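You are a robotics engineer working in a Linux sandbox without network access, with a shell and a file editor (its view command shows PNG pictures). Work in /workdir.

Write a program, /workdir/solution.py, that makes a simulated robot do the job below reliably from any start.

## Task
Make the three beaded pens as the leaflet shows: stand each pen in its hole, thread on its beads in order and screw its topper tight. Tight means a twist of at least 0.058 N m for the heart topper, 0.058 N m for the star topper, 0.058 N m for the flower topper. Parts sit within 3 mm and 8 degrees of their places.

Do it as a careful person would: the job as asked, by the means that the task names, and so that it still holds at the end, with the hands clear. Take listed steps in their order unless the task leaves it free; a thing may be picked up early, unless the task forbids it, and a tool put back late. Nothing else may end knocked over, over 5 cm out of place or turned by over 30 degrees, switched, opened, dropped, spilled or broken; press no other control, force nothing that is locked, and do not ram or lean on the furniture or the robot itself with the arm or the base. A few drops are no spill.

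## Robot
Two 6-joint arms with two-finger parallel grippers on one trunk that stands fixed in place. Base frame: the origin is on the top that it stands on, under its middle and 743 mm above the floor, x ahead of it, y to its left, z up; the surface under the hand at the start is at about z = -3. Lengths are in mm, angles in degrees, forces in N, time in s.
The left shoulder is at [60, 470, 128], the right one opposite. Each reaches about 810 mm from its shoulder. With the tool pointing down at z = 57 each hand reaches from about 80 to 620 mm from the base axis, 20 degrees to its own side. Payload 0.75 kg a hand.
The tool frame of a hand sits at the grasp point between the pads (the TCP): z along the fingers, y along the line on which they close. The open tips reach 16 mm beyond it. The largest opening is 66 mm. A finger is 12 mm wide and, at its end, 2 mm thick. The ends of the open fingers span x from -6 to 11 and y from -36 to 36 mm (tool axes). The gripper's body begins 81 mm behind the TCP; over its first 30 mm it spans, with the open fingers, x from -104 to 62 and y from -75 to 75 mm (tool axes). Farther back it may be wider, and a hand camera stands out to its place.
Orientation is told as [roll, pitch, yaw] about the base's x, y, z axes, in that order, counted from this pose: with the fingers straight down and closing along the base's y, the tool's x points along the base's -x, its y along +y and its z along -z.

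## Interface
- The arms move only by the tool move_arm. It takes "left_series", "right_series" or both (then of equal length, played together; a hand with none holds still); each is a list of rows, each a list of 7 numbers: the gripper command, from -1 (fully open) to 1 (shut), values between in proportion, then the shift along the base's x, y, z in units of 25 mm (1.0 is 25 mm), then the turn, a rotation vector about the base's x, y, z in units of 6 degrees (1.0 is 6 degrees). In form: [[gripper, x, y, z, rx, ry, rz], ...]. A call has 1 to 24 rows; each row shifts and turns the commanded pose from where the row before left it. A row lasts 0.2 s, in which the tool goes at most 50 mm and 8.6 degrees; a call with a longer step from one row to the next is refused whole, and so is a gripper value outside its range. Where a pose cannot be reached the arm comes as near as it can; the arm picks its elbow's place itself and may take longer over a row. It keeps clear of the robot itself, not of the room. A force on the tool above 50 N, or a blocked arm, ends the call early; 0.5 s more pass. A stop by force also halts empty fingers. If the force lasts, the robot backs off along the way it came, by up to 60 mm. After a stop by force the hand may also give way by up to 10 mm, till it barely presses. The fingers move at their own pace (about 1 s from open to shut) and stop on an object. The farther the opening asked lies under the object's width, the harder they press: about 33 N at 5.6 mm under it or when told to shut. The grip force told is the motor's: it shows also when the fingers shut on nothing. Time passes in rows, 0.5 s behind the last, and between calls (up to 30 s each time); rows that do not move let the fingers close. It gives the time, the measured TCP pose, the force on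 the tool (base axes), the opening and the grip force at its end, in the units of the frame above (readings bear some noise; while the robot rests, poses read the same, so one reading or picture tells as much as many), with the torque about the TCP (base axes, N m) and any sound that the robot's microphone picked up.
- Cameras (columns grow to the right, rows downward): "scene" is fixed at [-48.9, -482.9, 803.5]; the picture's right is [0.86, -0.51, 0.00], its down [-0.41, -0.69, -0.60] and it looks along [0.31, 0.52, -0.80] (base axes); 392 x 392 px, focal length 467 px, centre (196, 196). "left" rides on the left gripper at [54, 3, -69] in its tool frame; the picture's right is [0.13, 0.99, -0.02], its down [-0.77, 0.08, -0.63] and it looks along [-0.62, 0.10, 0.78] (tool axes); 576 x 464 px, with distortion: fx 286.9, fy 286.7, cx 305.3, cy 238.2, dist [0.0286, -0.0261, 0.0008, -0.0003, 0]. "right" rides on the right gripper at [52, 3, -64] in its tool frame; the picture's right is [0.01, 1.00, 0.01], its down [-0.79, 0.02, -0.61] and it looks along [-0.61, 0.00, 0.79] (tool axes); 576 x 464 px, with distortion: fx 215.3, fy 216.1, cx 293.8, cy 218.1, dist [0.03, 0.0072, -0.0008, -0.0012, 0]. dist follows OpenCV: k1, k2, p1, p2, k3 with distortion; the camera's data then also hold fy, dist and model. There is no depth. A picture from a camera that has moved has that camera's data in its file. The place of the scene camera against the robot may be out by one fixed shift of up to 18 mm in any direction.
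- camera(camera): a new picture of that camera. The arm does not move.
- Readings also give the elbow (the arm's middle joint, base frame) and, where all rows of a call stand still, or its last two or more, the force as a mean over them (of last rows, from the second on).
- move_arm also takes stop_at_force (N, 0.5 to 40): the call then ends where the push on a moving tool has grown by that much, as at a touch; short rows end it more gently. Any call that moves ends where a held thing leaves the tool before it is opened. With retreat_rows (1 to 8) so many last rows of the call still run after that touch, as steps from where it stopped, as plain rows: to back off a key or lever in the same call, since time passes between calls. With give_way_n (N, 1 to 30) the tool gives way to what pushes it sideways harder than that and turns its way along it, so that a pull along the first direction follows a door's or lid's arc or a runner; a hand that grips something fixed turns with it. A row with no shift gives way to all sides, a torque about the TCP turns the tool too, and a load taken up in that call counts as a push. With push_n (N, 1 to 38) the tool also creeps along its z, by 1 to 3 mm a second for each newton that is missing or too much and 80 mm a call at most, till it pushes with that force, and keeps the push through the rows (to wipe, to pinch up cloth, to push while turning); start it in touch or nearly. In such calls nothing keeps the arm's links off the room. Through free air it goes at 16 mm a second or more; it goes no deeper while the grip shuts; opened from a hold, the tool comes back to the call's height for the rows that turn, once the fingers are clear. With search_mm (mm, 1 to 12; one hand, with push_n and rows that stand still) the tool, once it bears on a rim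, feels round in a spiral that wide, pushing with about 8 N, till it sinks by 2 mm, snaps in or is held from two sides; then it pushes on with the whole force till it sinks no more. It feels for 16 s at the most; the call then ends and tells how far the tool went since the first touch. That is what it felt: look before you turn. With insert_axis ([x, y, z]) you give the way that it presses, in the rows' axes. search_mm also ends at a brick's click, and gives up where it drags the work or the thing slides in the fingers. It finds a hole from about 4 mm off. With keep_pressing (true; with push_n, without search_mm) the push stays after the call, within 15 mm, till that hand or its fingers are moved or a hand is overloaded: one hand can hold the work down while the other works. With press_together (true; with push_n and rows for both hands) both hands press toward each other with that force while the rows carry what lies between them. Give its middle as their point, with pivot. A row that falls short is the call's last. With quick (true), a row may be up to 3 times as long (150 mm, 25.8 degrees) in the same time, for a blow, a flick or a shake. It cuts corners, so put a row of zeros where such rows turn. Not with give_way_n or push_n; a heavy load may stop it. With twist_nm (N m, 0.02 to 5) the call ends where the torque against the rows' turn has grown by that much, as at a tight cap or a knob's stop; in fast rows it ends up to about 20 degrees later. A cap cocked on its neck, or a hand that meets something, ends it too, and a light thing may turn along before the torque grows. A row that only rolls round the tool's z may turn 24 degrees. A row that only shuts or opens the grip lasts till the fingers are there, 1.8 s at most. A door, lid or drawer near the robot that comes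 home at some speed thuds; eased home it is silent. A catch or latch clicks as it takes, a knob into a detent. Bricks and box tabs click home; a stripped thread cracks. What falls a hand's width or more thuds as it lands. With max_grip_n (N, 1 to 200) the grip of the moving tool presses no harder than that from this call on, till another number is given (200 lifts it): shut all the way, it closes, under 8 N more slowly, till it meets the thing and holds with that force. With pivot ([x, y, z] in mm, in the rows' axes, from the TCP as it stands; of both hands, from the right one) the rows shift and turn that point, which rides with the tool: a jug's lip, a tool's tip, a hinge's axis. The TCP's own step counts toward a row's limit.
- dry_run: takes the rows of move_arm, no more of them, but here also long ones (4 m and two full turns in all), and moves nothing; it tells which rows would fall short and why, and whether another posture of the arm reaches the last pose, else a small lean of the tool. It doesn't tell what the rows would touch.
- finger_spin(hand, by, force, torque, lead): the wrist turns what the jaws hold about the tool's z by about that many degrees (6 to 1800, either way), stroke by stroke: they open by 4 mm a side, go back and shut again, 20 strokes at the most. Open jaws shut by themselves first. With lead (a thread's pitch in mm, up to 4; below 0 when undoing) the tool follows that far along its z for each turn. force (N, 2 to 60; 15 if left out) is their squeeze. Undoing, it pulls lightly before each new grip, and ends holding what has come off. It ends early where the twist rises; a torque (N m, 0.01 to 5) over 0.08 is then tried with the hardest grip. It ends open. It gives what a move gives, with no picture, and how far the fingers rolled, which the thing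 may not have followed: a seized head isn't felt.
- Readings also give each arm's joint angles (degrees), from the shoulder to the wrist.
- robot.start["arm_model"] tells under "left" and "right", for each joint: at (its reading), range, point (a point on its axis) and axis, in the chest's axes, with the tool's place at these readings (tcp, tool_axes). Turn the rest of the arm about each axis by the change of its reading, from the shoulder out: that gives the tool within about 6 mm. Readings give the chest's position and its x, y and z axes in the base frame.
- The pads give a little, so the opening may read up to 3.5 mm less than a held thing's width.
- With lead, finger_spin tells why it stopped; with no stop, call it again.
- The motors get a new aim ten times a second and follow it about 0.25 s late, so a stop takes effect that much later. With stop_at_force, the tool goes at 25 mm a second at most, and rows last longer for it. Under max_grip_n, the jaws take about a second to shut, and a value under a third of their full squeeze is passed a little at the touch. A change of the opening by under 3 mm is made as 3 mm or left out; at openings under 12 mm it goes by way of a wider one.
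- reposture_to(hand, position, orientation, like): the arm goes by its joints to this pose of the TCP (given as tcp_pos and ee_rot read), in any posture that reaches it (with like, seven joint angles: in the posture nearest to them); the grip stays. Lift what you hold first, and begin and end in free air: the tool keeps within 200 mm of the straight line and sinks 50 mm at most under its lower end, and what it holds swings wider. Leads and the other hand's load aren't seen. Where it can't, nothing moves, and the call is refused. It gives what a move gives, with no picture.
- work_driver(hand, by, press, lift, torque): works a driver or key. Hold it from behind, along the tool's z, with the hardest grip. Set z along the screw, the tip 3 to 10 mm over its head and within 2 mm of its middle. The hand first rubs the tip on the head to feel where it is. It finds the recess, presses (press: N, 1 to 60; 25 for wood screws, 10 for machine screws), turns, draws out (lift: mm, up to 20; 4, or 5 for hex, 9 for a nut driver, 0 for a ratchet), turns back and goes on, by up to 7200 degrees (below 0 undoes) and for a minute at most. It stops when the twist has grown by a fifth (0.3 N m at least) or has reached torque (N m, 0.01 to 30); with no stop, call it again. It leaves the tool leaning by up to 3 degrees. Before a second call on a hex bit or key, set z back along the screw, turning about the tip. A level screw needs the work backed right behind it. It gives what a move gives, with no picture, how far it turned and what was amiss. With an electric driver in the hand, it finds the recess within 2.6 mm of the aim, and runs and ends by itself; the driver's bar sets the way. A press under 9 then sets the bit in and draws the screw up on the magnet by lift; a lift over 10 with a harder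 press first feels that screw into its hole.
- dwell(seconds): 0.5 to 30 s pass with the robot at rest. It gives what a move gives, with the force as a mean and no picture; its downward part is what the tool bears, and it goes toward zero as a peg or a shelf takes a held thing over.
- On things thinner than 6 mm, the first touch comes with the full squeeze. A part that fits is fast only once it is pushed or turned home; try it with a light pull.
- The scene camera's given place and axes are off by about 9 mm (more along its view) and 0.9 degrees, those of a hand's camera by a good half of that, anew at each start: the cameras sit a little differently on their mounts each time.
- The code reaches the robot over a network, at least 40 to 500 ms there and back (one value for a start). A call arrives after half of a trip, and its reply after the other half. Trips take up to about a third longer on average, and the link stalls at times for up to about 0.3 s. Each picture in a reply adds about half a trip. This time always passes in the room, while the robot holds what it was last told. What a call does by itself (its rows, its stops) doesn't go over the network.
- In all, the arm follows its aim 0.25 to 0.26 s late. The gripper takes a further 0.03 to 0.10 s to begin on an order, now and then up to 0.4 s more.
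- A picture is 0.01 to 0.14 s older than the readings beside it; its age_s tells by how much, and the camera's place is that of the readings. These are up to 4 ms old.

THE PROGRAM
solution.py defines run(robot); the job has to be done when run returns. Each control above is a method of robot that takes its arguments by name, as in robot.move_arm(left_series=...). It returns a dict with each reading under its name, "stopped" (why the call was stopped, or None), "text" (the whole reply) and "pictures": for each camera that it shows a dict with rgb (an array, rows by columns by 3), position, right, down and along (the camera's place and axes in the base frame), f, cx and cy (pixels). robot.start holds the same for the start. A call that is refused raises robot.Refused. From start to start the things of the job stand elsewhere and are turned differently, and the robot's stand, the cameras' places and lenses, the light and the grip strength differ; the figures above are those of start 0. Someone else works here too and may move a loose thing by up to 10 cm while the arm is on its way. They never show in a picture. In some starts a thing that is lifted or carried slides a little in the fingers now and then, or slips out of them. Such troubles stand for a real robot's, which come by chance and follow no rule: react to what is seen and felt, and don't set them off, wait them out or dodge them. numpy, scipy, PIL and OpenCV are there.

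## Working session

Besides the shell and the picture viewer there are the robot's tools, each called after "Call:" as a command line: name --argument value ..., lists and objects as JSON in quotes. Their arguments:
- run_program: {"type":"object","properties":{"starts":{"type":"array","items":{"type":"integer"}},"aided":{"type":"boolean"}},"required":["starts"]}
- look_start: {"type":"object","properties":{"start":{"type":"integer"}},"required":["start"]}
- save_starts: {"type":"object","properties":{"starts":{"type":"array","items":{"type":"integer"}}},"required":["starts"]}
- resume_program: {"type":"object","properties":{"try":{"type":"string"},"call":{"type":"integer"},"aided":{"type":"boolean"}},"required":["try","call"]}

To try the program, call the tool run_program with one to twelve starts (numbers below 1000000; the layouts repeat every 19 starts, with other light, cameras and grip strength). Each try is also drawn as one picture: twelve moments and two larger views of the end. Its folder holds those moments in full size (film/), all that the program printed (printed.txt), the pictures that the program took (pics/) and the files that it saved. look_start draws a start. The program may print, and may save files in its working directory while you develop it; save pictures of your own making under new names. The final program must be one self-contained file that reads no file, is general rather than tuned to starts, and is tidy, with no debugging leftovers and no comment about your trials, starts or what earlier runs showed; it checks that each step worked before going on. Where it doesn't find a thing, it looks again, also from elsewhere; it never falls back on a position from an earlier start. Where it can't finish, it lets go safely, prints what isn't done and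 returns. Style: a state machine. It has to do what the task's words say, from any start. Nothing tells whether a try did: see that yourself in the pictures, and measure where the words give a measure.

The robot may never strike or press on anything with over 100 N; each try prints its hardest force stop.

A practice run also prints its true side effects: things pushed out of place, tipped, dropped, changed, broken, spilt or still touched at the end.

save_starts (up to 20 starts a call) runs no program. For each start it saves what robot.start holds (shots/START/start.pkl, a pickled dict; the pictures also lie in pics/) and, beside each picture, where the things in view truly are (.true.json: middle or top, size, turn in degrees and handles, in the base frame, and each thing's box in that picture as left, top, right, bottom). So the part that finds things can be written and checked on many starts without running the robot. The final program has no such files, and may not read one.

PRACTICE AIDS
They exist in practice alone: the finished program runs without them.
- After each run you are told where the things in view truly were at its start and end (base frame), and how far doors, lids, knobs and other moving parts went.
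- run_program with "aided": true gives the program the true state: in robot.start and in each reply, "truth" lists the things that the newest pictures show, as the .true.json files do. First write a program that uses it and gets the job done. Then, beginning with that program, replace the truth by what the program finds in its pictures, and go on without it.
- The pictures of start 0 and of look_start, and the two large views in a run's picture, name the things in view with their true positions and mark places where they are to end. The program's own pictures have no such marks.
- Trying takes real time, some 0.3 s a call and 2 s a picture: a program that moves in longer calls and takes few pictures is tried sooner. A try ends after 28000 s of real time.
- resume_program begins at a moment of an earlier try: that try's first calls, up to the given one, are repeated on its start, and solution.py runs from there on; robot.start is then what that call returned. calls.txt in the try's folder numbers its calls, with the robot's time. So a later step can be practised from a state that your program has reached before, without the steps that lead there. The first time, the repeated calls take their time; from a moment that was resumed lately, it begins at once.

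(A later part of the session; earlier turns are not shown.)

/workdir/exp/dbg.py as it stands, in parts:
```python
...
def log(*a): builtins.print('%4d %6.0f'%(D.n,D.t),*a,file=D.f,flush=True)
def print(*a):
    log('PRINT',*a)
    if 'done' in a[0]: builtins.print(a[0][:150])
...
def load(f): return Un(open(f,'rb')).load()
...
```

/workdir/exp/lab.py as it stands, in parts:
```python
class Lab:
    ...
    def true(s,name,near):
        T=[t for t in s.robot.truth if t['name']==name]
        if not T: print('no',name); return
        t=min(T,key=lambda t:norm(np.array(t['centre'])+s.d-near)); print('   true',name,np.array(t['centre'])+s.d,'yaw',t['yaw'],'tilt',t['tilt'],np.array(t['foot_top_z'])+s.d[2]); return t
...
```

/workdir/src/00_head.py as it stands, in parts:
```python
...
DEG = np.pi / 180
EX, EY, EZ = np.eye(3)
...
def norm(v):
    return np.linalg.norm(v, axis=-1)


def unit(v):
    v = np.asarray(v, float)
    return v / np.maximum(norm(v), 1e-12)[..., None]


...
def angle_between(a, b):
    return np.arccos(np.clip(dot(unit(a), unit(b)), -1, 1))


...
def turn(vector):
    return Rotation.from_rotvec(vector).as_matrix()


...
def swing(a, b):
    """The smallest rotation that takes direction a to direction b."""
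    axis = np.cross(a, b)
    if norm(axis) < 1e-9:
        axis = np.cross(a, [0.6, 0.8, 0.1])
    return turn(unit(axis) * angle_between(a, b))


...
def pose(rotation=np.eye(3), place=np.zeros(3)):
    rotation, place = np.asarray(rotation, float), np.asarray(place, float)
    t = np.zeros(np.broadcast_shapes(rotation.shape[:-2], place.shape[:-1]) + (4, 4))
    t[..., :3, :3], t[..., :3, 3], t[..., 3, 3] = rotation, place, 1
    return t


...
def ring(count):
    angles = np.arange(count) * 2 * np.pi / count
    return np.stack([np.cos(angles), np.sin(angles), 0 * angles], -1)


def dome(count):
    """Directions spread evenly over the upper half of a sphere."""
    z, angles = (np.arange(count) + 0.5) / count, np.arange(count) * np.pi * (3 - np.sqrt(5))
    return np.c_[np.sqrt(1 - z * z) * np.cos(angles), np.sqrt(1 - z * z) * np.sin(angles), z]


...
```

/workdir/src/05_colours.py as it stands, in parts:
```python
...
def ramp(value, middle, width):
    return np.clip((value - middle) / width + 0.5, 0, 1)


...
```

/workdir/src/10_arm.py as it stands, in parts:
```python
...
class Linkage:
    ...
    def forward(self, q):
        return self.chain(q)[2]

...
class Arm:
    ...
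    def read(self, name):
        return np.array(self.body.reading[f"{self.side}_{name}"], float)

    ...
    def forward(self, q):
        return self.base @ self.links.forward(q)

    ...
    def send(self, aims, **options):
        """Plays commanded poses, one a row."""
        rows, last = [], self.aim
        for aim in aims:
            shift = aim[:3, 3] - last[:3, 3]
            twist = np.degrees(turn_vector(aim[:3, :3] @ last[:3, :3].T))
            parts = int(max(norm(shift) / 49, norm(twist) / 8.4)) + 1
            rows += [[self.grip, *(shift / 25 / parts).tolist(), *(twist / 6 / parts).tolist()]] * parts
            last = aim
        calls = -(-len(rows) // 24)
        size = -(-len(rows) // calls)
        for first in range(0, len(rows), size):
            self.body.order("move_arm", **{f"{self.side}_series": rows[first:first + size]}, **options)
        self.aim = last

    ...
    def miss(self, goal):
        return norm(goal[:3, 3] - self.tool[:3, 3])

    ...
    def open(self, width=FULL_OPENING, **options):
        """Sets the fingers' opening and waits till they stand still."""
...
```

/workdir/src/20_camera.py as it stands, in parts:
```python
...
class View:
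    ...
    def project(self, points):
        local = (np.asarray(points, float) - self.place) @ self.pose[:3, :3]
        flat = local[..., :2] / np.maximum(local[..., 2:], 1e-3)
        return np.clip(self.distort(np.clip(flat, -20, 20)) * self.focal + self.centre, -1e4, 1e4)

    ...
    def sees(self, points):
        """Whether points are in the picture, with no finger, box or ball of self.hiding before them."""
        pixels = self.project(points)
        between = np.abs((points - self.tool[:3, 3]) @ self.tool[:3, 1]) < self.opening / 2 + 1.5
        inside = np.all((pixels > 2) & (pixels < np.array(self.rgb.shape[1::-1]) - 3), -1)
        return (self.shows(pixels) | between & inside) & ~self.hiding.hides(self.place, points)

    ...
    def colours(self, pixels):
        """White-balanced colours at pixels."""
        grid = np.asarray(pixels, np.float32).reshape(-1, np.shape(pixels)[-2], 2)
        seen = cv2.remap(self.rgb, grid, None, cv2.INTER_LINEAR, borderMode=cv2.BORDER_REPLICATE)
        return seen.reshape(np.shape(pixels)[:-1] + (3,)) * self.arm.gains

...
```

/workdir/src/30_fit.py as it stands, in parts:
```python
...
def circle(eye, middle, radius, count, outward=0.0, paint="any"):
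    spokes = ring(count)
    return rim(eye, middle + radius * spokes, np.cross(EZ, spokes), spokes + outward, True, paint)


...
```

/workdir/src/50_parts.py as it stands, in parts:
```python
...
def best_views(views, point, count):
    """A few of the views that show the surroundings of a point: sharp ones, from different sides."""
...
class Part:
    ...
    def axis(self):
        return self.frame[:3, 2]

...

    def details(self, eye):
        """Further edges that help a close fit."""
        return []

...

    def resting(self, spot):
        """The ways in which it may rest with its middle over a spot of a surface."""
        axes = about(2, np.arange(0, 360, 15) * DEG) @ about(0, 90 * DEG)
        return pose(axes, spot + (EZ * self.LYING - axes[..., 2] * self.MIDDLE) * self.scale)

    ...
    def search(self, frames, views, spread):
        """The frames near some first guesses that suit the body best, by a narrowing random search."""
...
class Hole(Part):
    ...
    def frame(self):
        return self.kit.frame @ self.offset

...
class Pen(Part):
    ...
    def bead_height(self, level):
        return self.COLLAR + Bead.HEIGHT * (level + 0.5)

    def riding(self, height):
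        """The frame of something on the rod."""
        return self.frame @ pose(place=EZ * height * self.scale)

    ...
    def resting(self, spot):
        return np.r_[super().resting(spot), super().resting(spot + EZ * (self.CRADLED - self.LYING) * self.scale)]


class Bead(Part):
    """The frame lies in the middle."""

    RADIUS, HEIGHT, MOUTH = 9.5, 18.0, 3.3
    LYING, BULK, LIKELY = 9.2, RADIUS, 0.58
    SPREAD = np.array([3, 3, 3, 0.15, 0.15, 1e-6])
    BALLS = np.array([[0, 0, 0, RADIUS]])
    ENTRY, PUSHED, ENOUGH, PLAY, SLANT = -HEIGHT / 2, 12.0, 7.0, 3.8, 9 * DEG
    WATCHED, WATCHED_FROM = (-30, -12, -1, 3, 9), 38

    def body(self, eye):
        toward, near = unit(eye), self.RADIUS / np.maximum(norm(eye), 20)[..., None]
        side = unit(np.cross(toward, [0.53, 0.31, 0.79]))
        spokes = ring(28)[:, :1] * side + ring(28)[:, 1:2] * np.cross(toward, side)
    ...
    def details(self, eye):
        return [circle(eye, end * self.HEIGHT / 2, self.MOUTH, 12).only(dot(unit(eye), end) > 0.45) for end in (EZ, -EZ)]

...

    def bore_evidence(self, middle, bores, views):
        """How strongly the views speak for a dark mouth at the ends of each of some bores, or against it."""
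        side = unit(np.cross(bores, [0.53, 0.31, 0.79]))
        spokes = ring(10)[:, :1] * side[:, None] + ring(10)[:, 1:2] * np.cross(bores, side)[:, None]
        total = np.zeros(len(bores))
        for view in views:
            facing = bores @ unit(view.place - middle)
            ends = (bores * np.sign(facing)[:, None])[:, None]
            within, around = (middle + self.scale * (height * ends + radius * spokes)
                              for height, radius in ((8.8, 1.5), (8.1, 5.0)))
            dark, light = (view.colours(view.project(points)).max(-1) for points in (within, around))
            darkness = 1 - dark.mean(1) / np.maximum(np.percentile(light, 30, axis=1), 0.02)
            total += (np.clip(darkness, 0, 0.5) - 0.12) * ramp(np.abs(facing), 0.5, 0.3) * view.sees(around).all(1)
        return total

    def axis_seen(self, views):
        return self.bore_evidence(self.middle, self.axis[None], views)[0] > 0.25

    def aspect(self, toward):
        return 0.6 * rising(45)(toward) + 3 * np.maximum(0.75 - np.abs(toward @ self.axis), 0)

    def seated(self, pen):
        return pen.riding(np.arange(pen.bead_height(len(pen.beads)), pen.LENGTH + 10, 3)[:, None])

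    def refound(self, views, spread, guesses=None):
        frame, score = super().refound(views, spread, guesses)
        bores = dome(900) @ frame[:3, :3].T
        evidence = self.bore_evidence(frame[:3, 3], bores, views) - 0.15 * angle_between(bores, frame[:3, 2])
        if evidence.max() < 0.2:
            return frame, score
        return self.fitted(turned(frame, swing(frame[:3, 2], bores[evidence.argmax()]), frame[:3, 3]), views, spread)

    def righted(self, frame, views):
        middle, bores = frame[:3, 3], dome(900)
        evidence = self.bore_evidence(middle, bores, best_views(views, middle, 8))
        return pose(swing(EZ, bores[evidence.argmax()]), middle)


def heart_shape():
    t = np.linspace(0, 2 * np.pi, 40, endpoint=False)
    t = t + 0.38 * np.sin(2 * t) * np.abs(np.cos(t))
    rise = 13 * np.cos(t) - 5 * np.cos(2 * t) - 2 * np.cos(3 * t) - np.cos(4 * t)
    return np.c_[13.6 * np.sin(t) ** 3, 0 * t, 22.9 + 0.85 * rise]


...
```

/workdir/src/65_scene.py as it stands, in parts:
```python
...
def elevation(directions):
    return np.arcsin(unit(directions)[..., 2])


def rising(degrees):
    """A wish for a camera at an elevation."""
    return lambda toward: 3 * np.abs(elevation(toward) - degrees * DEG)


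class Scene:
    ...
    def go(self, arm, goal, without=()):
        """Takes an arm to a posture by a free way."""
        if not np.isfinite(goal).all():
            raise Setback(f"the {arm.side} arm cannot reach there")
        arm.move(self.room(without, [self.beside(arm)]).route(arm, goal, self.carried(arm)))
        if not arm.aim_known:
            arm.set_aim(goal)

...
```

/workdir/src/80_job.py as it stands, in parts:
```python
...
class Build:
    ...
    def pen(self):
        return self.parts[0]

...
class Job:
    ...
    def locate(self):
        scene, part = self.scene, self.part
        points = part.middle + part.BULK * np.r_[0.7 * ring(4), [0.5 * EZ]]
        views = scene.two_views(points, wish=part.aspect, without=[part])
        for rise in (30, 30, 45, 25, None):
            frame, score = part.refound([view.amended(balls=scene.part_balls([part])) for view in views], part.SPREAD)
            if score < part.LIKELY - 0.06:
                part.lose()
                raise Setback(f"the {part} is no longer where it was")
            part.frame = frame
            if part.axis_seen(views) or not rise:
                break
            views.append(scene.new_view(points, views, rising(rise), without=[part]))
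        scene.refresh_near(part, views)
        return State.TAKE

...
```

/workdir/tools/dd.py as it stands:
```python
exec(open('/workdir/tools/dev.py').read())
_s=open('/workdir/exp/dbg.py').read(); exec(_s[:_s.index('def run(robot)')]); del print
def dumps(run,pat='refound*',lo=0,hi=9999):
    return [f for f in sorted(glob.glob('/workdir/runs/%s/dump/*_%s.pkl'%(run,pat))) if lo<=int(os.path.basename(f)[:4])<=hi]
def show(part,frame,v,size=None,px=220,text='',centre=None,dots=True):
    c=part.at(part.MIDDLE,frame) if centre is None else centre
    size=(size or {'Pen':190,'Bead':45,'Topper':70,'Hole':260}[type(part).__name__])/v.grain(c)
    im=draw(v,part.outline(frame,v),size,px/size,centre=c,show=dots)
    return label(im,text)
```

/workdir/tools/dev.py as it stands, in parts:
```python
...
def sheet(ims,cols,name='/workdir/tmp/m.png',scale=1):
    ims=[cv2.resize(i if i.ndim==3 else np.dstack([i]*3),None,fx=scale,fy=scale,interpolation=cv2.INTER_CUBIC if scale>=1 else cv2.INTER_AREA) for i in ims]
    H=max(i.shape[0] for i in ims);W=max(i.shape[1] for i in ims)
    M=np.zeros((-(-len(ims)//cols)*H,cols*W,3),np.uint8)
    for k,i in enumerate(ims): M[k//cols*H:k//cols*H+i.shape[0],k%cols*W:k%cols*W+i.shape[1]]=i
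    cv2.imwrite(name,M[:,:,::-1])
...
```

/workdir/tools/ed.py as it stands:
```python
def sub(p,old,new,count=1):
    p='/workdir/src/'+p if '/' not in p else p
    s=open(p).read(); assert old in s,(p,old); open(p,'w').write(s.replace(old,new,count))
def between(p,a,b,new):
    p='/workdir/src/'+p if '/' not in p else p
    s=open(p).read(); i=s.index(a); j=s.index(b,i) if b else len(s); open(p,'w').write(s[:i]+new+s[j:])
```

```bash
cd /workdir && cat > solution.py <<'E'
import numpy as np
def run(robot):
    def mv(rows):
        for k in range(0,len(rows),24): r=robot.move_arm(left_series=rows[k:k+24])
        return r
    def probe(tag):
        r=mv([[-1,0,0,1,0,0,0],[-1,1,1,0,0,0,1],[-1,-1,-1,0,0,0,-1]]+[[-1,0,0,-.25,0,0,0]]*4)
        print(tag,np.round(r['left_tcp_pos'],1),np.round(r['left_ee_rot'],1),round(r['t'],1))
    probe('0');probe('0')
    mv([[-1,.004,.0004,0,0,0,.004]]*120); probe('a 12,1.2 rot 2.9')
    mv([[-1,.014,.0146,0,0,0,.014]]*96+[[-1,-.056,-.0584,0,0,0,-.056]]*24); probe('b 0')
    for k in range(30): mv([[-1,0,0,0,0,0,0]])
    probe('c 0')
    rng=np.random.default_rng(0)
    for j in range(3):
        R=np.round(rng.normal(size=(96,6))*.2,2); R=np.r_[R,-R[::-1]]
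        mv([[-1,*r] for r in R.tolist()]); probe('d 0')
E
```

```text
(no output)
```

Call:
run_program --starts '[0]' --aided true

```text
start 0: the program ran to its end; ended at 210 s after 72 calls; force stops 0; side effects: none; picture: runs/023_start0/film.png
truly, at the start (base frame, mm): pink pen middle [311.0, 182.0, 25.0], turned -92.0 degrees; white bead middle [230.0, -261.0, 20.0], turned -2.0 degrees; red bead middle [354.0, -315.0, 20.0], turned 25.0 degrees; pink bead middle [169.0, -64.0, 7.0], turned -93.0 degrees; purple pen middle [309.0, 126.0, 25.0], turned -92.0 degrees; blue bead middle [153.0, -289.0, 7.0], turned -149.0 degrees; white bead middle [441.0, 24.0, 20.0], turned 5.0 degrees; purple bead middle [198.0, -118.0, 7.0], turned 102.0 degrees; teal pen middle [313.0, 238.0, 25.0], turned -92.0 degrees; yellow bead middle [401.0, -120.0, 20.0], turned 160.0 degrees; teal bead middle [275.0, -204.0, 20.0], turned -23.0 degrees; white bead middle [272.0, -64.0, 20.0], turned -142.0 degrees; heart topper middle [165.0, -197.0, 4.0], turned 141.0 degrees; star topper middle [161.0, 51.0, 4.0], turned -112.0 degrees; flower topper middle [144.0, -48.0, 4.0], turned 99.0 degrees; pen stand middle [331.0, -37.0, 32.0], turned -92.0 degrees
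truly, at the end (base frame, mm): pink pen middle [311.0, 182.0, 25.0], turned -92.0 degrees; white bead middle [230.0, -261.0, 20.0], turned -2.0 degrees; red bead middle [354.0, -315.0, 20.0], turned 25.0 degrees; pink bead middle [169.0, -64.0, 7.0], turned -93.0 degrees; purple pen middle [309.0, 126.0, 25.0], turned -92.0 degrees; blue bead middle [153.0, -289.0, 7.0], turned -149.0 degrees; white bead middle [441.0, 24.0, 20.0], turned 5.0 degrees; purple bead middle [198.0, -118.0, 7.0], turned 102.0 degrees; teal pen middle [313.0, 238.0, 25.0], turned -92.0 degrees; yellow bead middle [401.0, -120.0, 20.0], turned 160.0 degrees; teal bead middle [275.0, -204.0, 20.0], turned -23.0 degrees; white bead middle [272.0, -64.0, 20.0], turned -142.0 degrees; heart topper middle [165.0, -197.0, 4.0], turned 141.0 degrees; star topper middle [161.0, 51.0, 4.0], turned -112.0 degrees; flower topper middle [144.0, -48.0, 4.0], turned 99.0 degrees; pen stand middle [331.0, -37.0, 32.0], turned -92.0 degrees
0 [346.1  82.8 231.9] [1.2 1.  0.1] 2.0
0 [346.2  81.9 229.5] [1.4 1.1 0.3] 4.0
a 12,1.2 rot 2.9 [359.1  81.7 224.6] [1.7 1.4 2.5] 33.2
b 0 [364.1  84.7 226.5] [1.6 1.3 2.1] 62.6
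c 0 [363.   83.6 226. ] [1.9 1.3 2.1] 89.5
d 0 [363.2  84.8 227.6] [1.8 1.4 2.1] 135.1
d 0 [363.6  84.2 226. ] [1.7 1.3 2.1] 180.9
d 0 [393.1  98.8 244.5] [  2.8   4.4 -15.9] 209.8
```

```bash
cd /workdir && python3 - <<'E'
exec(open('tools/ed.py').read())
sub('10_arm.py','''            rows += [[self.grip, *(shift / 25 / parts).tolist(), *(twist / 6 / parts).tolist()]] * parts
            last = aim
''','''            shift, twist = np.round(shift / parts, 1), np.round(twist / parts, 2)     # the robot's finest steps
            rows += [[self.grip, *(shift / 25).tolist(), *(twist / 6).tolist()]] * parts
            last = pose(turn(parts * twist * DEG) @ last[:3, :3], last[:3, 3] + parts * shift)
''')
sub('65_scene.py','        if not arm.aim_known:\n','        if not arm.aim_known or arm.miss(arm.forward(goal)) > 5:\n')
E
for k in 0 1; do grep -a -B16 -m1 "has turned" runs/022_start$k/log.txt | cut -c1-210; done; grep -a "has turned" runs/022_start*/log.txt | cut -c6-120
```

```text
 198    376     refound pink pen 0.90 [339.2  34.9  92.5] tilt 1 | err [-0.5  0.1 -0.1] tilt 1
 198    376 LOCATE yellow bead cpu 30 mem 271
 203    389     refound yellow bead 0.91 [ 405.3 -119.6   20.5] tilt 1 | err [-0.4  0.7 -0. ] tilt 0
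 203    389 TAKE yellow bead cpu 30 mem 271
 203    389   grasp right cost 0.1 z [-0.  0. -1.] y [-0.5  0.9 -0. ] open 36 [ 405.3 -119.4   20.4] tilt 2 | err [-0.3  0.8 -0.1] tilt 0
 208    405   above [ 405.6 -119.9   20.4] tilt 2 | err [-0.1  0.3 -0.1] tilt 0
 211    412   settled [ 0.3  0.1 -0.2]
 214    416   held 19.1 exp 20.2
 214    416 FIT yellow bead cpu 30 mem 271
 219    427     refound yellow bead 0.58 [ 336.7 -104.6  196.3] tilt 1 | err [-1.   0.6 -0.3] tilt 2
 219    427     refound teal pen 0.52 [ 333.2 -107.9   92.2] tilt 2 | err [-0.5  0.3 -0.3] tilt 2
 219    427   gauge depth -19.2 aside 2.3 slant 1.6 left [ 336.6 -104.8  196.4] tilt 0 | err [-1.   0.5 -0.1] tilt 2 d [-0.2 -0.  -0.4] w [ 0.2  0.  -0.1]
 227    440   settled [ 0.3  0.3 -0.3]
 229    440     refound yellow bead 0.58 [ 334.3 -105.8  179.8] tilt 21 | err [-0.3 -0.6  0.2] tilt 2
 229    440     refound teal pen 0.51 [ 333.2 -107.9   92.2] tilt 2 | err [-0.5  0.3 -0.3] tilt 2
 229    440   gauge depth -3.2 aside 3.9 slant 19.2 left [ 334.3 -105.8  180. ] tilt 21 | err [-0.4 -0.5  0.4] tilt 2 d [-0.   0.   0.2] w [ 0.1  0.  -0. ]
 229    440 PRINT fit: the yellow bead has turned in the fingers
 430    797     refound white bead 0.72 [315.5  -1.7 159.2] tilt 1 | err [-2.2  2.2  1.2] tilt 10
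 430    797     refound pink pen 0.74 [314.    1.1  82.5] tilt 3 | err [-0.7  0.   0.5] tilt 4
 430    797   gauge depth -0.3 aside 0.6 slant 3.9 right [315.6  -1.8 159.1] tilt 1 | err [-2.1  2.1  1.1] tilt 10 d [-0.3  0.2 -0.1] w [-0.   0.1  0.1]
 431    800 PRINT fit: the white bead does not go onto its seat
 431    800 RECOVER white bead cpu 41 mem 263
 433    803 FIT white bead cpu 41 mem 263
 438    814     refound white bead 0.75 [316.4  -1.8 178.1] tilt 0 | err [-1.3  1.1  0.1] tilt 10
 438    814     refound pink pen 0.79 [312.9   3.4  82.6] tilt 2 | err [-0.9  0.3  0.5] tilt 1
 438    814   gauge depth -19.5 aside 3.5 slant 2.2 right [316.3  -1.5 178.3] tilt 0 | err [-1.4  1.4  0.2] tilt 10 d [ 0.1 -0.4 -0.1] w [ 0.1 -0.1 -0.3]
 446    828   settled [-0.5 -0.   0.1]
 448    828     refound white bead 0.76 [314.   -3.2 161.3] tilt 26 | err [ 0.3 -2.3  0.3] tilt 10
 448    828     refound pink pen 0.77 [312.8   3.1  82.5] tilt 2 | err [-1.  -0.   0.5] tilt 1
 448    828   gauge depth -2.4 aside 0.9 slant 1.5 right [312.2   0.6 161.3] tilt 1 | err [-1.5  1.5  0.2] tilt 10 d [-0.2 -0.3 -0.3] w [ 0.  -0.1 -0.2]
 451    831     refound white bead 0.77 [316.5  -5.5 159. ] tilt 28 | err [-0.2 -1.6  1. ] tilt 12
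 451    831     refound pink pen 0.67 [313.8   1.6  82.5] tilt 3 | err [-0.9 -0.5  0.5] tilt 3
 451    831   gauge depth -1.7 aside 8.3 slant 31.1 right [316.5  -5.4 159. ] tilt 28 | err [-0.3 -1.5  1. ] tilt 12 d [-0.1  0.   0. ] w [0.  0.  0.1]
 452    834 PRINT fit: the white bead has turned in the fingers
022_start0/log.txt: 229    440 PRINT fit: the yellow bead has turned in the fingers
022_start0/log.txt: 236    456 PRINT fit: the yellow bead has turned in the fingers
022_start0/log.txt: 672   1245 PRINT fit: the pink bead has turned in the fingers
022_start0/log.txt: 680   1265 PRINT fit: the pink bead has turned in the fingers
022_start1/log.txt: 452    834 PRINT fit: the white bead has turned in the fingers
022_start1/log.txt: 684   1300 PRINT fit: the white bead has turned in the fingers
022_start1/log.txt: 691   1316 PRINT fit: the white bead has turned in the fingers
022_start2/log.txt: 220    433 PRINT fit: the yellow bead has turned in the fingers
022_start2/log.txt: 227    448 PRINT fit: the yellow bead has turned in the fingers
022_start3/log.txt: 212    487 PRINT fit: the yellow bead has turned in the fingers
022_start3/log.txt: 219    506 PRINT fit: the yellow bead has turned in the fingers
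022_start4/log.txt: 220    438 PRINT fit: the yellow bead has turned in the fingers
022_start4/log.txt: 227    454 PRINT fit: the yellow bead has turned in the fingers
022_start4/log.txt: 571   1149 PRINT fit: the white bead has turned in the fingers
022_start4/log.txt: 588   1181 PRINT fit: the white bead has turned in the fingers
022_start4/log.txt: 727   1450 PRINT fit: the pink bead has turned in the fingers
022_start5/log.txt: 241    553 PRINT fit: the blue bead has turned in the fingers
022_start5/log.txt: 280    622 PRINT fit: the blue bead has turned in the fingers
022_start5/log.txt: 341    742 PRINT fit: the white bead has turned in the fingers
022_start5/log.txt: 428    936 PRINT fit: the teal bead has turned in the fingers
022_start5/log.txt: 565   1208 PRINT fit: the red bead has turned in the fingers
```

```bash
cd /workdir && cat > tmp/b.py <<'E'
exec(open('/workdir/tools/dd.py').read())
ims=[]
for run,n in [('022_start0',219),('022_start0',229),('022_start1',438),('022_start1',448),('022_start5',241),('022_start5',341),('022_start0',672)]:
  for f in dumps(run,'refound_*bead',n-3,n)[-1:]:
    part,views,spread,guesses,(frame,score)=load(f)
    for v in views[:2]:
        ims.append(show(part,frame,v,text='%s %s %s %.2f'%(run[-1],os.path.basename(f)[:4],v.arm.side[0],score),px=200))
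        ims.append(show(part,frame,v,dots=False,px=200))
sheet(ims,8)
E
python3 tmp/b.py
```

```text
(no output)
```

View /workdir/tmp/m.png

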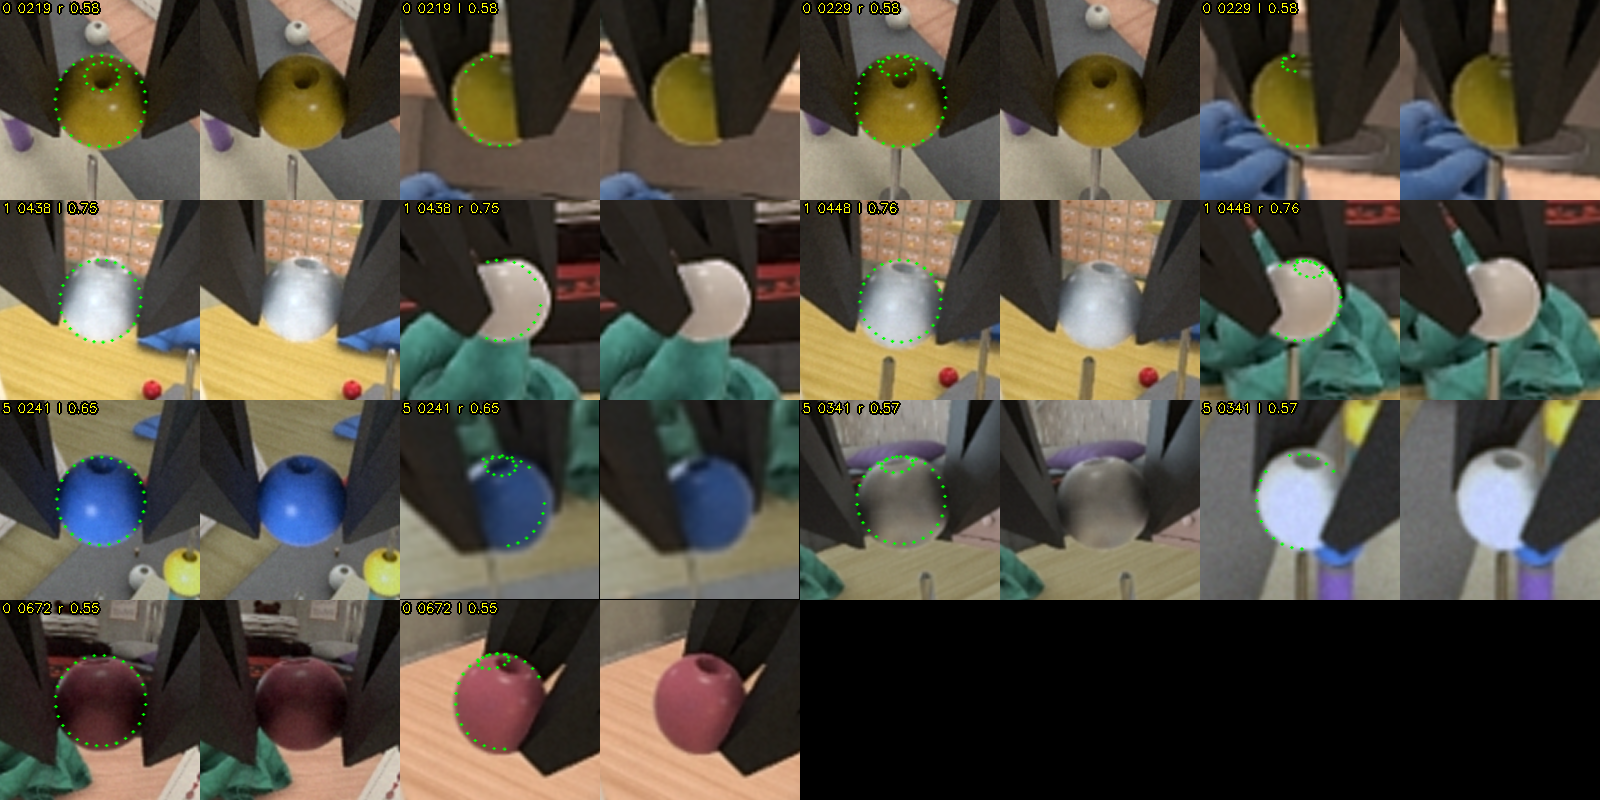

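```bash
cd /workdir && python3 - <<'E'
import json,glob
f=sorted(glob.glob('shots/1/pics/*scene.true.json'))[0]
T=json.load(open(f)); T=T if isinstance(T,list) else T.get('things',T)
for t in T:
    if 'bead' in t['name'] and t.get('tilt',0)>5 or 'heart' in t['name']: print(t)
E
sed -n 40,80p tools/dev.py; cat src/55_chart.py
```

```text
{'name': 'white bead', 'centre': [433.0, -205.0, 6.0], 'size': [18.0, 18.0, 17.0], 'yaw': 82.0, 'tilt': 114, 'foot_top_z': [-9.0, 21.0], 'box': [205, 152, 214, 161]}
{'name': 'heart topper', 'centre': [133.0, -96.0, 3.0], 'size': [26.0, 11.0, 32.0], 'yaw': -171.0, 'tilt': 90, 'foot_top_z': [-3.0, 9.0], 'box': [298, 254, 313, 273]}
    out=[]
    for n,kw,d,note in log:
        for t in d.get('truth') or []:
            if not any(o['name']==t['name'] and norm(np.subtract(o['centre'],t['centre']))<4 for o in out): out.append(t)
    return out
def survey(k):
    f='/workdir/tmp/sv_%d.pkl'%k; c=pickle.load(open(f,'rb')); log,arms,V=views_of(rd(k),f)
    kit=Kit.__new__(Kit);kit.__dict__.update(c['kit']);kit.board_frame=shifted(kit.frame,-EZ*42*kit.scale)
    for v in V: v.hiding=Room(boxes=[kit.stand_box(-1.5)])
    for a in arms.values(): kit.tune_colours(a,V)
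    return arms,V,kit,c['points'],my_truth(all_truth(log),kit)
def my_truth(T,kit):
    st=[t for t in T if t['name']=='pen stand'][0]; d=kit.frame[:3,3]-[*st['centre'][:2],(st['centre'][2]+21*kit.scale+st['foot_top_z'][1]+st['foot_top_z'][0]+42*kit.scale)/3]
    return [dict(t,centre=np.array(t['centre'])+d) for t in T if 'centre' in t]
def draw(v,outl,size=70,zoom=3,centre=None,show=True):
    """zoomed crop with outline points"""
    ok=outl.seen&v.sees(outl.points);px=v.project(outl.points);c=px[outl.seen].mean(0) if centre is None else v.project(centre)
    M=np.array([[-zoom,0,c[0]*zoom+size*zoom/2],[0,-zoom,c[1]*zoom+size*zoom/2]])
    im=cv2.warpAffine((v.rgb*v.arm.gains*230).clip(0,255).astype(np.uint8),M,(int(size*zoom),)*2,flags=cv2.INTER_CUBIC)
    if show:
        for p in px[ok]@M[:,:2].T+M[:,2]: cv2.circle(im,(int(p[0]*16),int(p[1]*16)),16,(0,255,0),-1,cv2.LINE_AA,4)
    return im
def label(im,t): cv2.putText(im,t,(2,12),0,.42,(0,0,0),3);cv2.putText(im,t,(2,12),0,.42,(255,255,0),1);return im

def fake_pose(a,q,opening=66):
    r=dict(a.body.reading); o=q-a.offsets; t=a.links.forward(o); h=a.side
    r.update({h+'_tcp_pos':t[:3,3],h+'_ee_rot':Rotation.from_matrix(t[:3,:3]@TOOL_DOWN).as_euler('xyz',degrees=True),h+'_joint angles':np.insert(np.degrees(o),2,0),h+'_gripper_width':opening}); a.body.reading=r
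def scene_of(k):
    arms,V,kit,P,T=survey(k); d=pickle.load(open('/workdir/tmp/parts_%d.pkl'%k,'rb'))
    sc=Scene(list(arms.values()),kit,Leaflet(P,kit),d['clutter'])
    for kind,c,f in d['parts']:
        p=globals()[kind](c,kit.scale); p.frame=f; sc.parts.append(p)
        if kind=='Pen': sc.balls.append(p.cradle_balls())
    for a in arms.values(): fake_pose(a,a.rest)
    return sc,d['recipe'],V,T

# --------------------------------------------------------------------------- finding parts

def clutter(kit, views):
    """Balls round the bulky things beside the board: whatever hides the table from every side."""
    cells = np.stack(np.meshgrid(np.arange(160, 560, 20), np.arange(-760, 761, 20),
                                 kit.table + np.arange(10, 131, 20), indexing="ij"), -1)
    looks, free = np.zeros((2,) + cells.shape[:3])
    for view in views:
        pixels = view.project(cells)
        colours, table = view.colours(pixels), view.arm.table_colour
        seen = view.shows(pixels) & (norm(cells - view.place) < 650)
        looks += seen
        free += seen & (angle_between(colours, table) < 3.5 * DEG) & (norm(colours) > 0.6 * norm(table))
    solid = (looks > 0) & (free < 0.1 * looks) & (np.abs(kit.local(cells)[..., 1]) > BOARD_HALF[1] + 15)
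    solid = np.logical_and.accumulate(ndimage.binary_opening(solid, np.ones((3, 3, 1))), 2)
    shell = cells[solid & ~ndimage.binary_erosion(solid)]
    return np.c_[shell, np.full(len(shell), 16.0)]


def standing_out(view, pixels, window):
    """Colours on a grid of pixels, and how much each differs from those round it."""
    colours = view.colours(pixels)
    ground = cv2.medianBlur((colours / view.arm.gains).round().astype(np.uint8), window) * view.arm.gains
    return colours, ground, contrast(colours, ground)


class Chart:
    """A map of the paints that stand out just above the work surface in some views."""

    CELL = 3.0

    def __init__(self, kit, views=()):
        x, y = np.meshgrid(np.arange(-120, 660, self.CELL), np.arange(-660, 660, self.CELL), indexing="ij")
        self.spots = np.stack([x, y, 0 * x], -1)
        self.spots[..., 2] = kit.floor(self.spots)
        self.paints, self.weight = np.zeros(x.shape + (len(PAINTS),), np.float32), np.zeros(x.shape, np.float32)
        self.views, self.given_up, self.ruled_out = [], np.zeros(x.shape, bool), np.zeros(x.shape, bool)
        for view in views:
            self.add(view)

    def add(self, view):
        self.views.append(view)
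        points = self.spots + 9 * EZ
        away, pixels = points - view.place, view.project(points)
        seen = (norm(away) < 520) & (-unit(away)[..., 2] > 0.42) & view.shows(pixels)
        seen[seen] = ~view.hiding.hides(view.place, points[seen])
        if seen.any():
            colours, ground, difference = (field[seen] for field in standing_out(view, pixels, 23))
            suits = view.likeness(colours[:, None], np.arange(len(PAINTS)))
            suits *= ramp(difference, 0.07, 0.08)[:, None]
            suits[:, PAINT["white"]] *= colours.min(-1) > 0.9 * ground.min(-1)
            weight = np.minimum(view.grain(points[seen]) ** -2.0, 3) * unit(away[seen])[:, 2] ** 2 * view.arm.clarity ** 2
            self.paints[seen] += suits * weight[:, None]
            self.weight[seen] += weight

    def peaks(self, part):
        """The spots at which a part's paint shows, the clearest first."""
        share = self.paints[..., PAINT[part.colour]] / np.maximum(self.weight, 1e-3)
        near, wide = (ndimage.gaussian_filter(share, k * part.BULK / self.CELL) for k in (0.5, 2))
        blob = near - 0.8 * wide
        found = (blob == ndimage.maximum_filter(blob, 7)) & (blob > 0.05) & ~self.ruled_out
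        return self.spots[found][np.argsort(-blob[found])]

    def find(self, part, room, least=None):
        """The frame of a part that lies outside all things of a room and scores at least so much, or None."""
        spots = self.peaks(part)
        best, best_score = None, least or part.LIKELY
        for spot in spots[room.free(spots + 9 * EZ) > 3][:14]:
            frame, score = part.found(part.resting(spot), self.views)
            if score > best_score and room.free(part.at(part.MIDDLE, frame)) > 3:
                best, best_score = frame, score
            if best_score > part.LIKELY + 0.15:
                break
        return best

    def rule_out(self, point):
        self.ruled_out |= norm(self.spots[..., :2] - point[:2]) < 20

    def blank(self, near, room):
        """The nearest free spot that no view has shown yet, or None; each is offered once."""
        blank = ndimage.binary_erosion((self.weight < 0.05) & ~self.given_up, np.ones((4, 4)))
        spots = self.spots[::3, ::3][blank[::3, ::3]]
        spots = spots[np.argsort(norm(spots - near))]
        for some in np.array_split(spots, len(spots) // 500 + 1):
            for spot in some[room.free(some + 9 * EZ) > 8][:1]:
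                self.given_up |= norm(self.spots - spot) < 40
                return spot
        return None
```

```bash
cd /workdir && cat > tmp/b.py <<'E'
exec(open('/workdir/tools/dd.py').read())
import re
def ev(self, middle, bores, views):
    side = unit(np.cross(bores, [0.53, 0.31, 0.79]))
    spokes = ring(12)[:, :1] * side[:, None] + ring(12)[:, 1:2] * np.cross(bores, side)[:, None]
    total = np.zeros(len(bores))
    for view in views:
        toward=unit(view.place - middle)
        facing = bores @ toward
        ends = (bores * np.sign(facing)[:, None])[:, None]
        within, around = (middle + self.scale * (height * ends + radius * spokes) for height, radius in ((8.9, 2.2), (8.3, 4.6)))
        dark, light = (norm(view.colours(view.project(points))) for points in (within, around))
        darkness = np.tanh((1 - dark / np.maximum(light, 0.02))/0.25)
        seen=ramp(unit(around-middle)@toward,0.25,0.2)*view.sees(around)*view.sees(within)
        total += np.mean(seen*(darkness-0.2),1) * ramp(np.abs(facing), 0.25, 0.2)
    return total
rng=np.random.default_rng(0); out=[]; ims=[]
for k in range(6):
  run='022_start%d'%k
  L={int(l.split()[0]):l for l in open('runs/%s/log.txt'%run,errors='ignore') if ' gauge ' in l}
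  for f in dumps(run,'refound_*bead'):
    n=int(os.path.basename(f)[:4])
    if n not in L or 'err' not in L[n]: continue
    tt=float(re.search(r'\] tilt (\d+) d',L[n]).group(1)); tt=min(tt,180-tt)
    part,views,spread,guesses,(frame,score)=load(f)
    prior=turn(rng.normal(size=3)*.1)
    bores=dome(3000)[2400:]@prior.T
    e=ev(part,frame[:3,3],bores,views)
    w=np.exp((e-0.3*angle_between(bores,prior[:,2]))/0.02); a=unit(w@bores)
    t=angle_between(a,EZ)/DEG
    out.append((k,n,tt,t,e.max(),angle_between(prior[:,2],EZ)/DEG,*[elevation(v.place-frame[:3,3])/DEG for v in (views*2)[:2]]))
    if abs(t-tt)>5:
        fr=pose(swing(EZ,a),frame[:3,3])
        for v in (views*2)[:2]: ims+=[show(part,fr,v,px=150,size=32,text='%d %d %d/%d %.2f'%(k,n,t,tt,e.max())),show(part,fr,v,px=150,size=32,dots=False)]
out=np.array(out); d=np.abs(out[:,2]-out[:,3]); print(len(out),np.percentile(d,[50,75,90,97,100]),np.percentile(out[:,4],[0,5,25,50]),np.percentile(out[:,6:],[0,10,50,90],axis=0))
sheet(ims[:48],12)
E
python3 tmp/b.py
```

```text
259 [ 2.1  3.6  5.3  9.4 19.5] [-0.   0.3  0.6  0.7] [[-4.6 -4.7]
 [20.2 12.4]
 [38.1 28.8]
 [55.2 40.8]]
```

View /workdir/tmp/m.png

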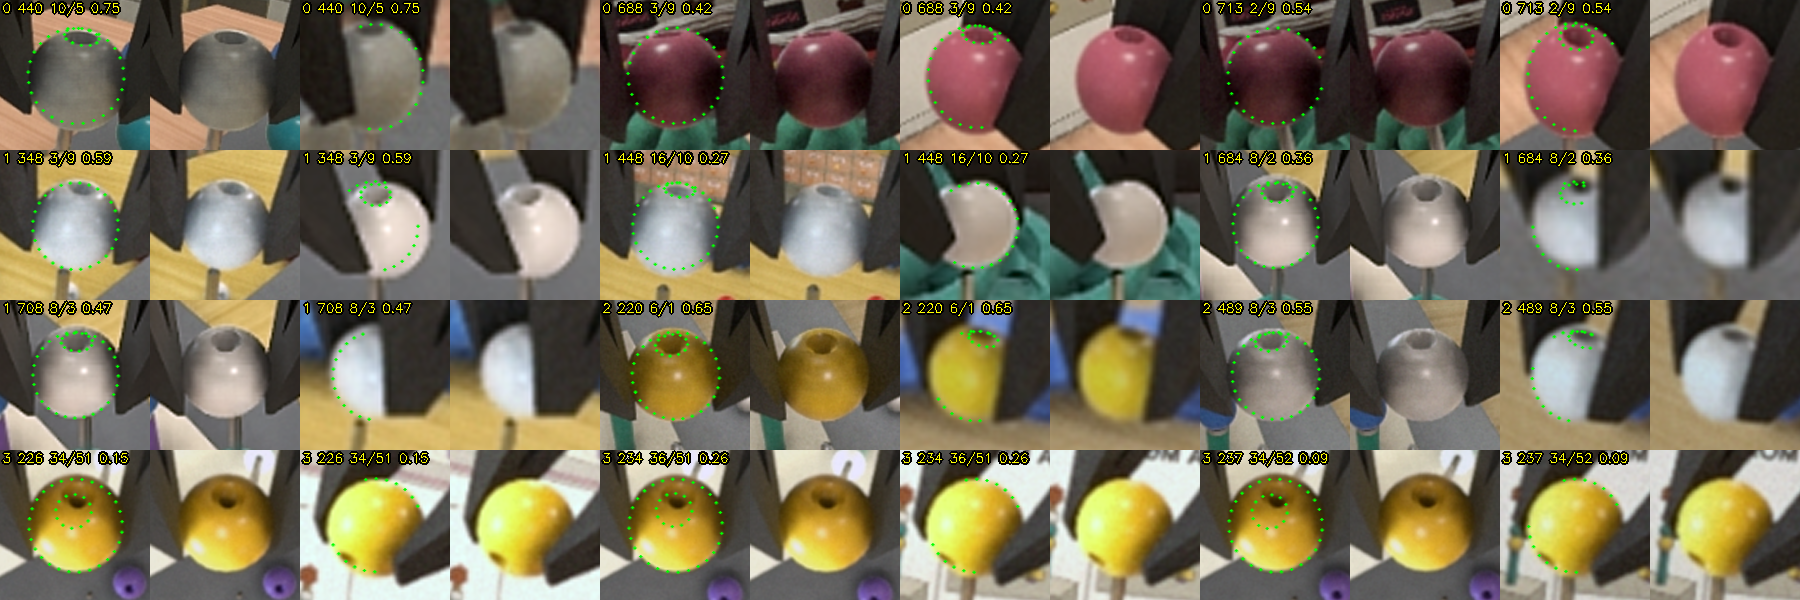

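```bash
cd /workdir && cat > tmp/c.py <<'E'
import re
for k in range(6):
    g=None;o=[]
    for l in open('runs/022_start%d/log.txt'%k,errors='ignore'):
        if 'TAKE' in l: name=l.split()[3:5]
        if ' grasp ' in l and name[1]=='bead': g=re.findall(r'tilt (\d+)',l)
        if ' gauge ' in l and g: o.append('%s%s:%s>%s'%(l.split()[0],name[0][0],'/'.join(g),re.findall(r'tilt (\d+)',l)[-1])); g=None
    print(k,'  '.join(o))
E
python3 tmp/c.py
```

```text
0 219y:2/0>2  292b:1/0>1  334w:2/0>2  389t:2/0>2  430w:5/0>4  484r:0/0>1  529w:4/0>4  589p:2/0>2  672p:71/66>13
1 223y:4/0>4  261b:1/0>1  318w:3/0>3  484w:4/0>5  535t:1/0>1  576w:66/114>178  617r:1/0>1  674w:2/0>2  747p:3/0>3  792p:3/0>3
2 220y:2/0>1  272b:0/0>0  308w:1/0>1  357p:4/0>2  403w:4/0>4  444r:1/0>0  489w:4/0>3  535t:2/0>2  580p:5/0>5
3 212y:3/0>4  309y:47/47>2  365b:2/0>2  403w:5/0>5  449t:2/180>178  489w:8/0>7  829p:5/0>5
4 210y:1/0>1  280b:1/0>5  337w:5/0>5  407p:90/90>1  454w:4/0>4  514r:1/0>1  561w:3/0>3  686t:1/0>1  727p:2/0>1  817p:1/0>1
5 202y:4/0>4  241b:1/180>179  335w:5/0>5  368w:4/0>4  414t:71/66>5  490w:2/0>3  565r:5/0>5  596r:1/0>1  652w:4/0>4  694p:3/0>3  750p:4/0>4
```

```bash
cd /workdir && python3 - <<'E'
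exec(open('tools/ed.py').read())
between('50_parts.py','''    def details(self, eye):
        return [circle(eye, end * self.HEIGHT / 2''','    def resting(self, spot):\n        return pose(place','')
sub('50_parts.py','RADIUS, HEIGHT, MOUTH = 9.5, 18.0, 3.3','RADIUS, HEIGHT = 9.5, 18.0')
sub('50_parts.py','SPREAD = np.array([3, 3, 3, 0.15, 0.15, 1e-6])','SPREAD = np.array([3, 3, 3, 1e-6, 1e-6, 1e-6])')
between('50_parts.py','    def bore_evidence(','def heart_shape','''    def bore_evidence(self, middle, bores, views):
        """How strongly the views speak for a dark mouth at the ends of each of some bores, or against it."""
        side = unit(np.cross(bores, [0.53, 0.31, 0.79]))
        spokes = ring(12)[:, :1] * side[:, None] + ring(12)[:, 1:2] * np.cross(bores, side)[:, None]
        total = np.zeros(len(bores))
        for view in views:
            toward = unit(view.place - middle)
            ends = (bores * np.sign(bores @ toward)[:, None])[:, None]
            within, around = (middle + self.scale * (height * ends + radius * spokes)
                              for height, radius in ((8.9, 2.2), (8.3, 4.6)))
            dark, light = (norm(view.colours(view.project(points))) for points in (within, around))
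            darkness = np.tanh(4 - 4 * dark / np.maximum(light, 0.02))
            seen = ramp(unit(around - middle) @ toward, 0.25, 0.2) * view.sees(around) * view.sees(within)
            total += np.mean(seen * (darkness - 0.2), 1) * ramp(np.abs(bores @ toward), 0.25, 0.2)
        return total

    def axis_seen(self, views):
        return self.bore_evidence(self.middle, self.axis[None], views)[0] > 0.45

    def aspect(self, toward):
        return 0.6 * rising(45)(toward) + 3 * np.maximum(0.75 - np.abs(toward @ self.axis), 0)

    def seated(self, pen):
        return pen.riding(np.arange(pen.bead_height(len(pen.beads)), pen.LENGTH + 10, 3)[:, None])

    def refound(self, views, spread, guesses=None):
        """Its bore is taken to lie as before unless the views clearly say otherwise."""
        frame, score = super().refound(views, spread, guesses)
        bores = np.r_[[EZ], dome(1500)] @ self.frame[:3, :3].T
        evidence = self.bore_evidence(frame[:3, 3], bores, views) - 0.15 * angle_between(bores, self.axis)
        bore = self.axis
        if evidence.max() > max(evidence[0], 0.1) + 0.15:
            bore = np.exp(evidence / 0.03) * (bores @ bores[evidence.argmax()] > 0.95) @ bores
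        return pose(swing(self.axis, bore) @ self.frame[:3, :3], frame[:3, 3]), score

    def righted(self, frame, views):
        """On a level surface it stands on an end, or else its bore leans far."""
        middle, bores = frame[:3, 3], dome(1500)
        evidence = self.bore_evidence(middle, bores, best_views(views, middle, 8))
        agreement = bores @ bores[evidence.argmax()]
        bore = unit(np.exp(evidence / 0.05) * agreement * (np.abs(agreement) > 0.95) @ bores)
        return pose(swing(EZ, EZ if bore[2] > 0.96 else bore), middle)


''')
sub('80_job.py','''            part.frame = frame
            if part.axis_seen(views)''','''            part.frame = part.righted(frame, views) if isinstance(part, Bead) else frame
            if part.axis_seen(views)''')
E
cat > tmp/b.py <<'E'
exec(open('/workdir/tools/dd.py').read())
import re
for k in range(6):
  run='022_start%d'%k; L={}; st=None;o=[]
  for l in open('runs/%s/log.txt'%run,errors='ignore'):
    if ' cpu ' in l: st=l.split()[2]
    if st=='LOCATE' and 'refound' in l and 'bead' in l and 'err' in l: L[int(l.split()[0])]=float(l.split()[-1])
  for f in dumps(run,'refound_*bead'):
    n=int(os.path.basename(f)[:4])
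    if n not in L: continue
    part,views,spread,guesses,(frame,score)=load(f)
    frame,score=part.refound(views,part.SPREAD); part.frame=part.righted(frame,views)
    o.append('%d%s %.0f/%.0f %.1f'%(n,part.colour[0],angle_between(part.axis,EZ)/DEG,min(L[n],180-L[n]),part.bore_evidence(part.middle,part.axis[None],views)[0])+(' s%.2f'%score)*(score<.62))
  print(k,' | '.join(o))
E
python3 tmp/b.py
```

```text
0 203y 0/0 1.4 | 278b 0/0 1.5 | 318w 0/0 1.3 | 370t 0/0 1.5 | 415w 0/0 1.2 | 465r 0/0 1.5 | 511w 0/0 1.5 | 558p 0/0 1.2 | 569p 0/0 1.4 | 651p 66/66 1.3
1 206y 0/0 1.3 | 249b 0/0 1.5 | 301w 0/0 1.5 | 466w 0/0 1.4 s0.60 | 510t 60/0 0.0 s0.00 | 520t 0/0 1.5 | 559w 62/66 1.3 | 602r 0/0 1.5 | 662w 0/0 1.4 | 733p 0/0 1.4 | 774p 0/0 1.5
2 207y 0/0 1.5 | 257b 0/0 1.5 | 292w 0/0 1.3 | 344p 0/0 1.4 | 382w 0/0 1.0 | 427r 0/0 1.5 | 470w 0/0 1.4 | 519t 0/0 1.5 | 561p 0/0 1.4
3 192y 0/0 1.2 | 291y 43/47 1.3 | 345b 0/0 1.4 | 390w 0/0 1.3 | 433t 0/0 1.5 | 474w 0/0 1.2 | 514r 0/0 1.3 | 526r 0/0 1.4 | 537r 0/0 1.4 | 548r 0/0 1.4 | 560r 0/0 1.4 | 572r 0/0 1.5 | 581r 0/0 1.2 | 590r 0/0 1.5 | 602r 0/0 1.4 | 612r 0/0 1.3 | 623r 0/0 1.4 | 634r 0/0 1.4 | 645r 0/0 1.4 | 656r 0/0 1.5 | 667w 0/0 1.2 | 677w 0/0 1.2 | 688w 0/0 1.0 | 698w 0/0 1.1 | 708w 0/0 1.2 | 718w 0/0 1.1 | 728w 0/0 1.1 | 740w 0/0 1.2 | 751w 0/0 1.1 | 761w 0/0 1.1 | 772w 0/0 1.0 | 782w 0/0 1.0 | 792w 0/0 1.0 | 803w 0/0 1.2 | 813p 0/0 1.3
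4 197y 0/0 1.4 | 260b 0/0 1.4 | 304w 0/0 1.4 | 317w 0/0 1.4 s0.62 | 366p 75/90 0.0 s0.00 | 377p 89/90 0.9 | 379p 89/90 0.8 | 383p 89/90 0.8 | 386p 88/90 1.2 | 390p 91/90 1.8 | 433w 0/0 1.4 | 500r 0/0 1.5 | 540w 0/0 1.4 | 639t 0/0 1.5 | 648t 74/0 0.0 s0.00 | 658t 0/0 1.5 | 670t 0/0 1.4 | 711p 0/0 1.5 | 741p 0/0 1.5 | 755p 0/0 1.5 | 766p 0/0 1.5 | 778p 0/0 1.5 | 789p 0/0 1.4 | 801p 0/0 1.5
5 188y 0/0 1.3 | 224b 0/0 1.4 | 316w 0/0 1.3 | 353w 0/0 1.0 | 394t 63/66 1.3 | 474w 0/0 1.2 | 550r 0/0 1.4 | 577r 0/0 1.4 | 633w 0/0 1.1 | 677p 0/0 1.4 | 732p 0/0 1.2
```

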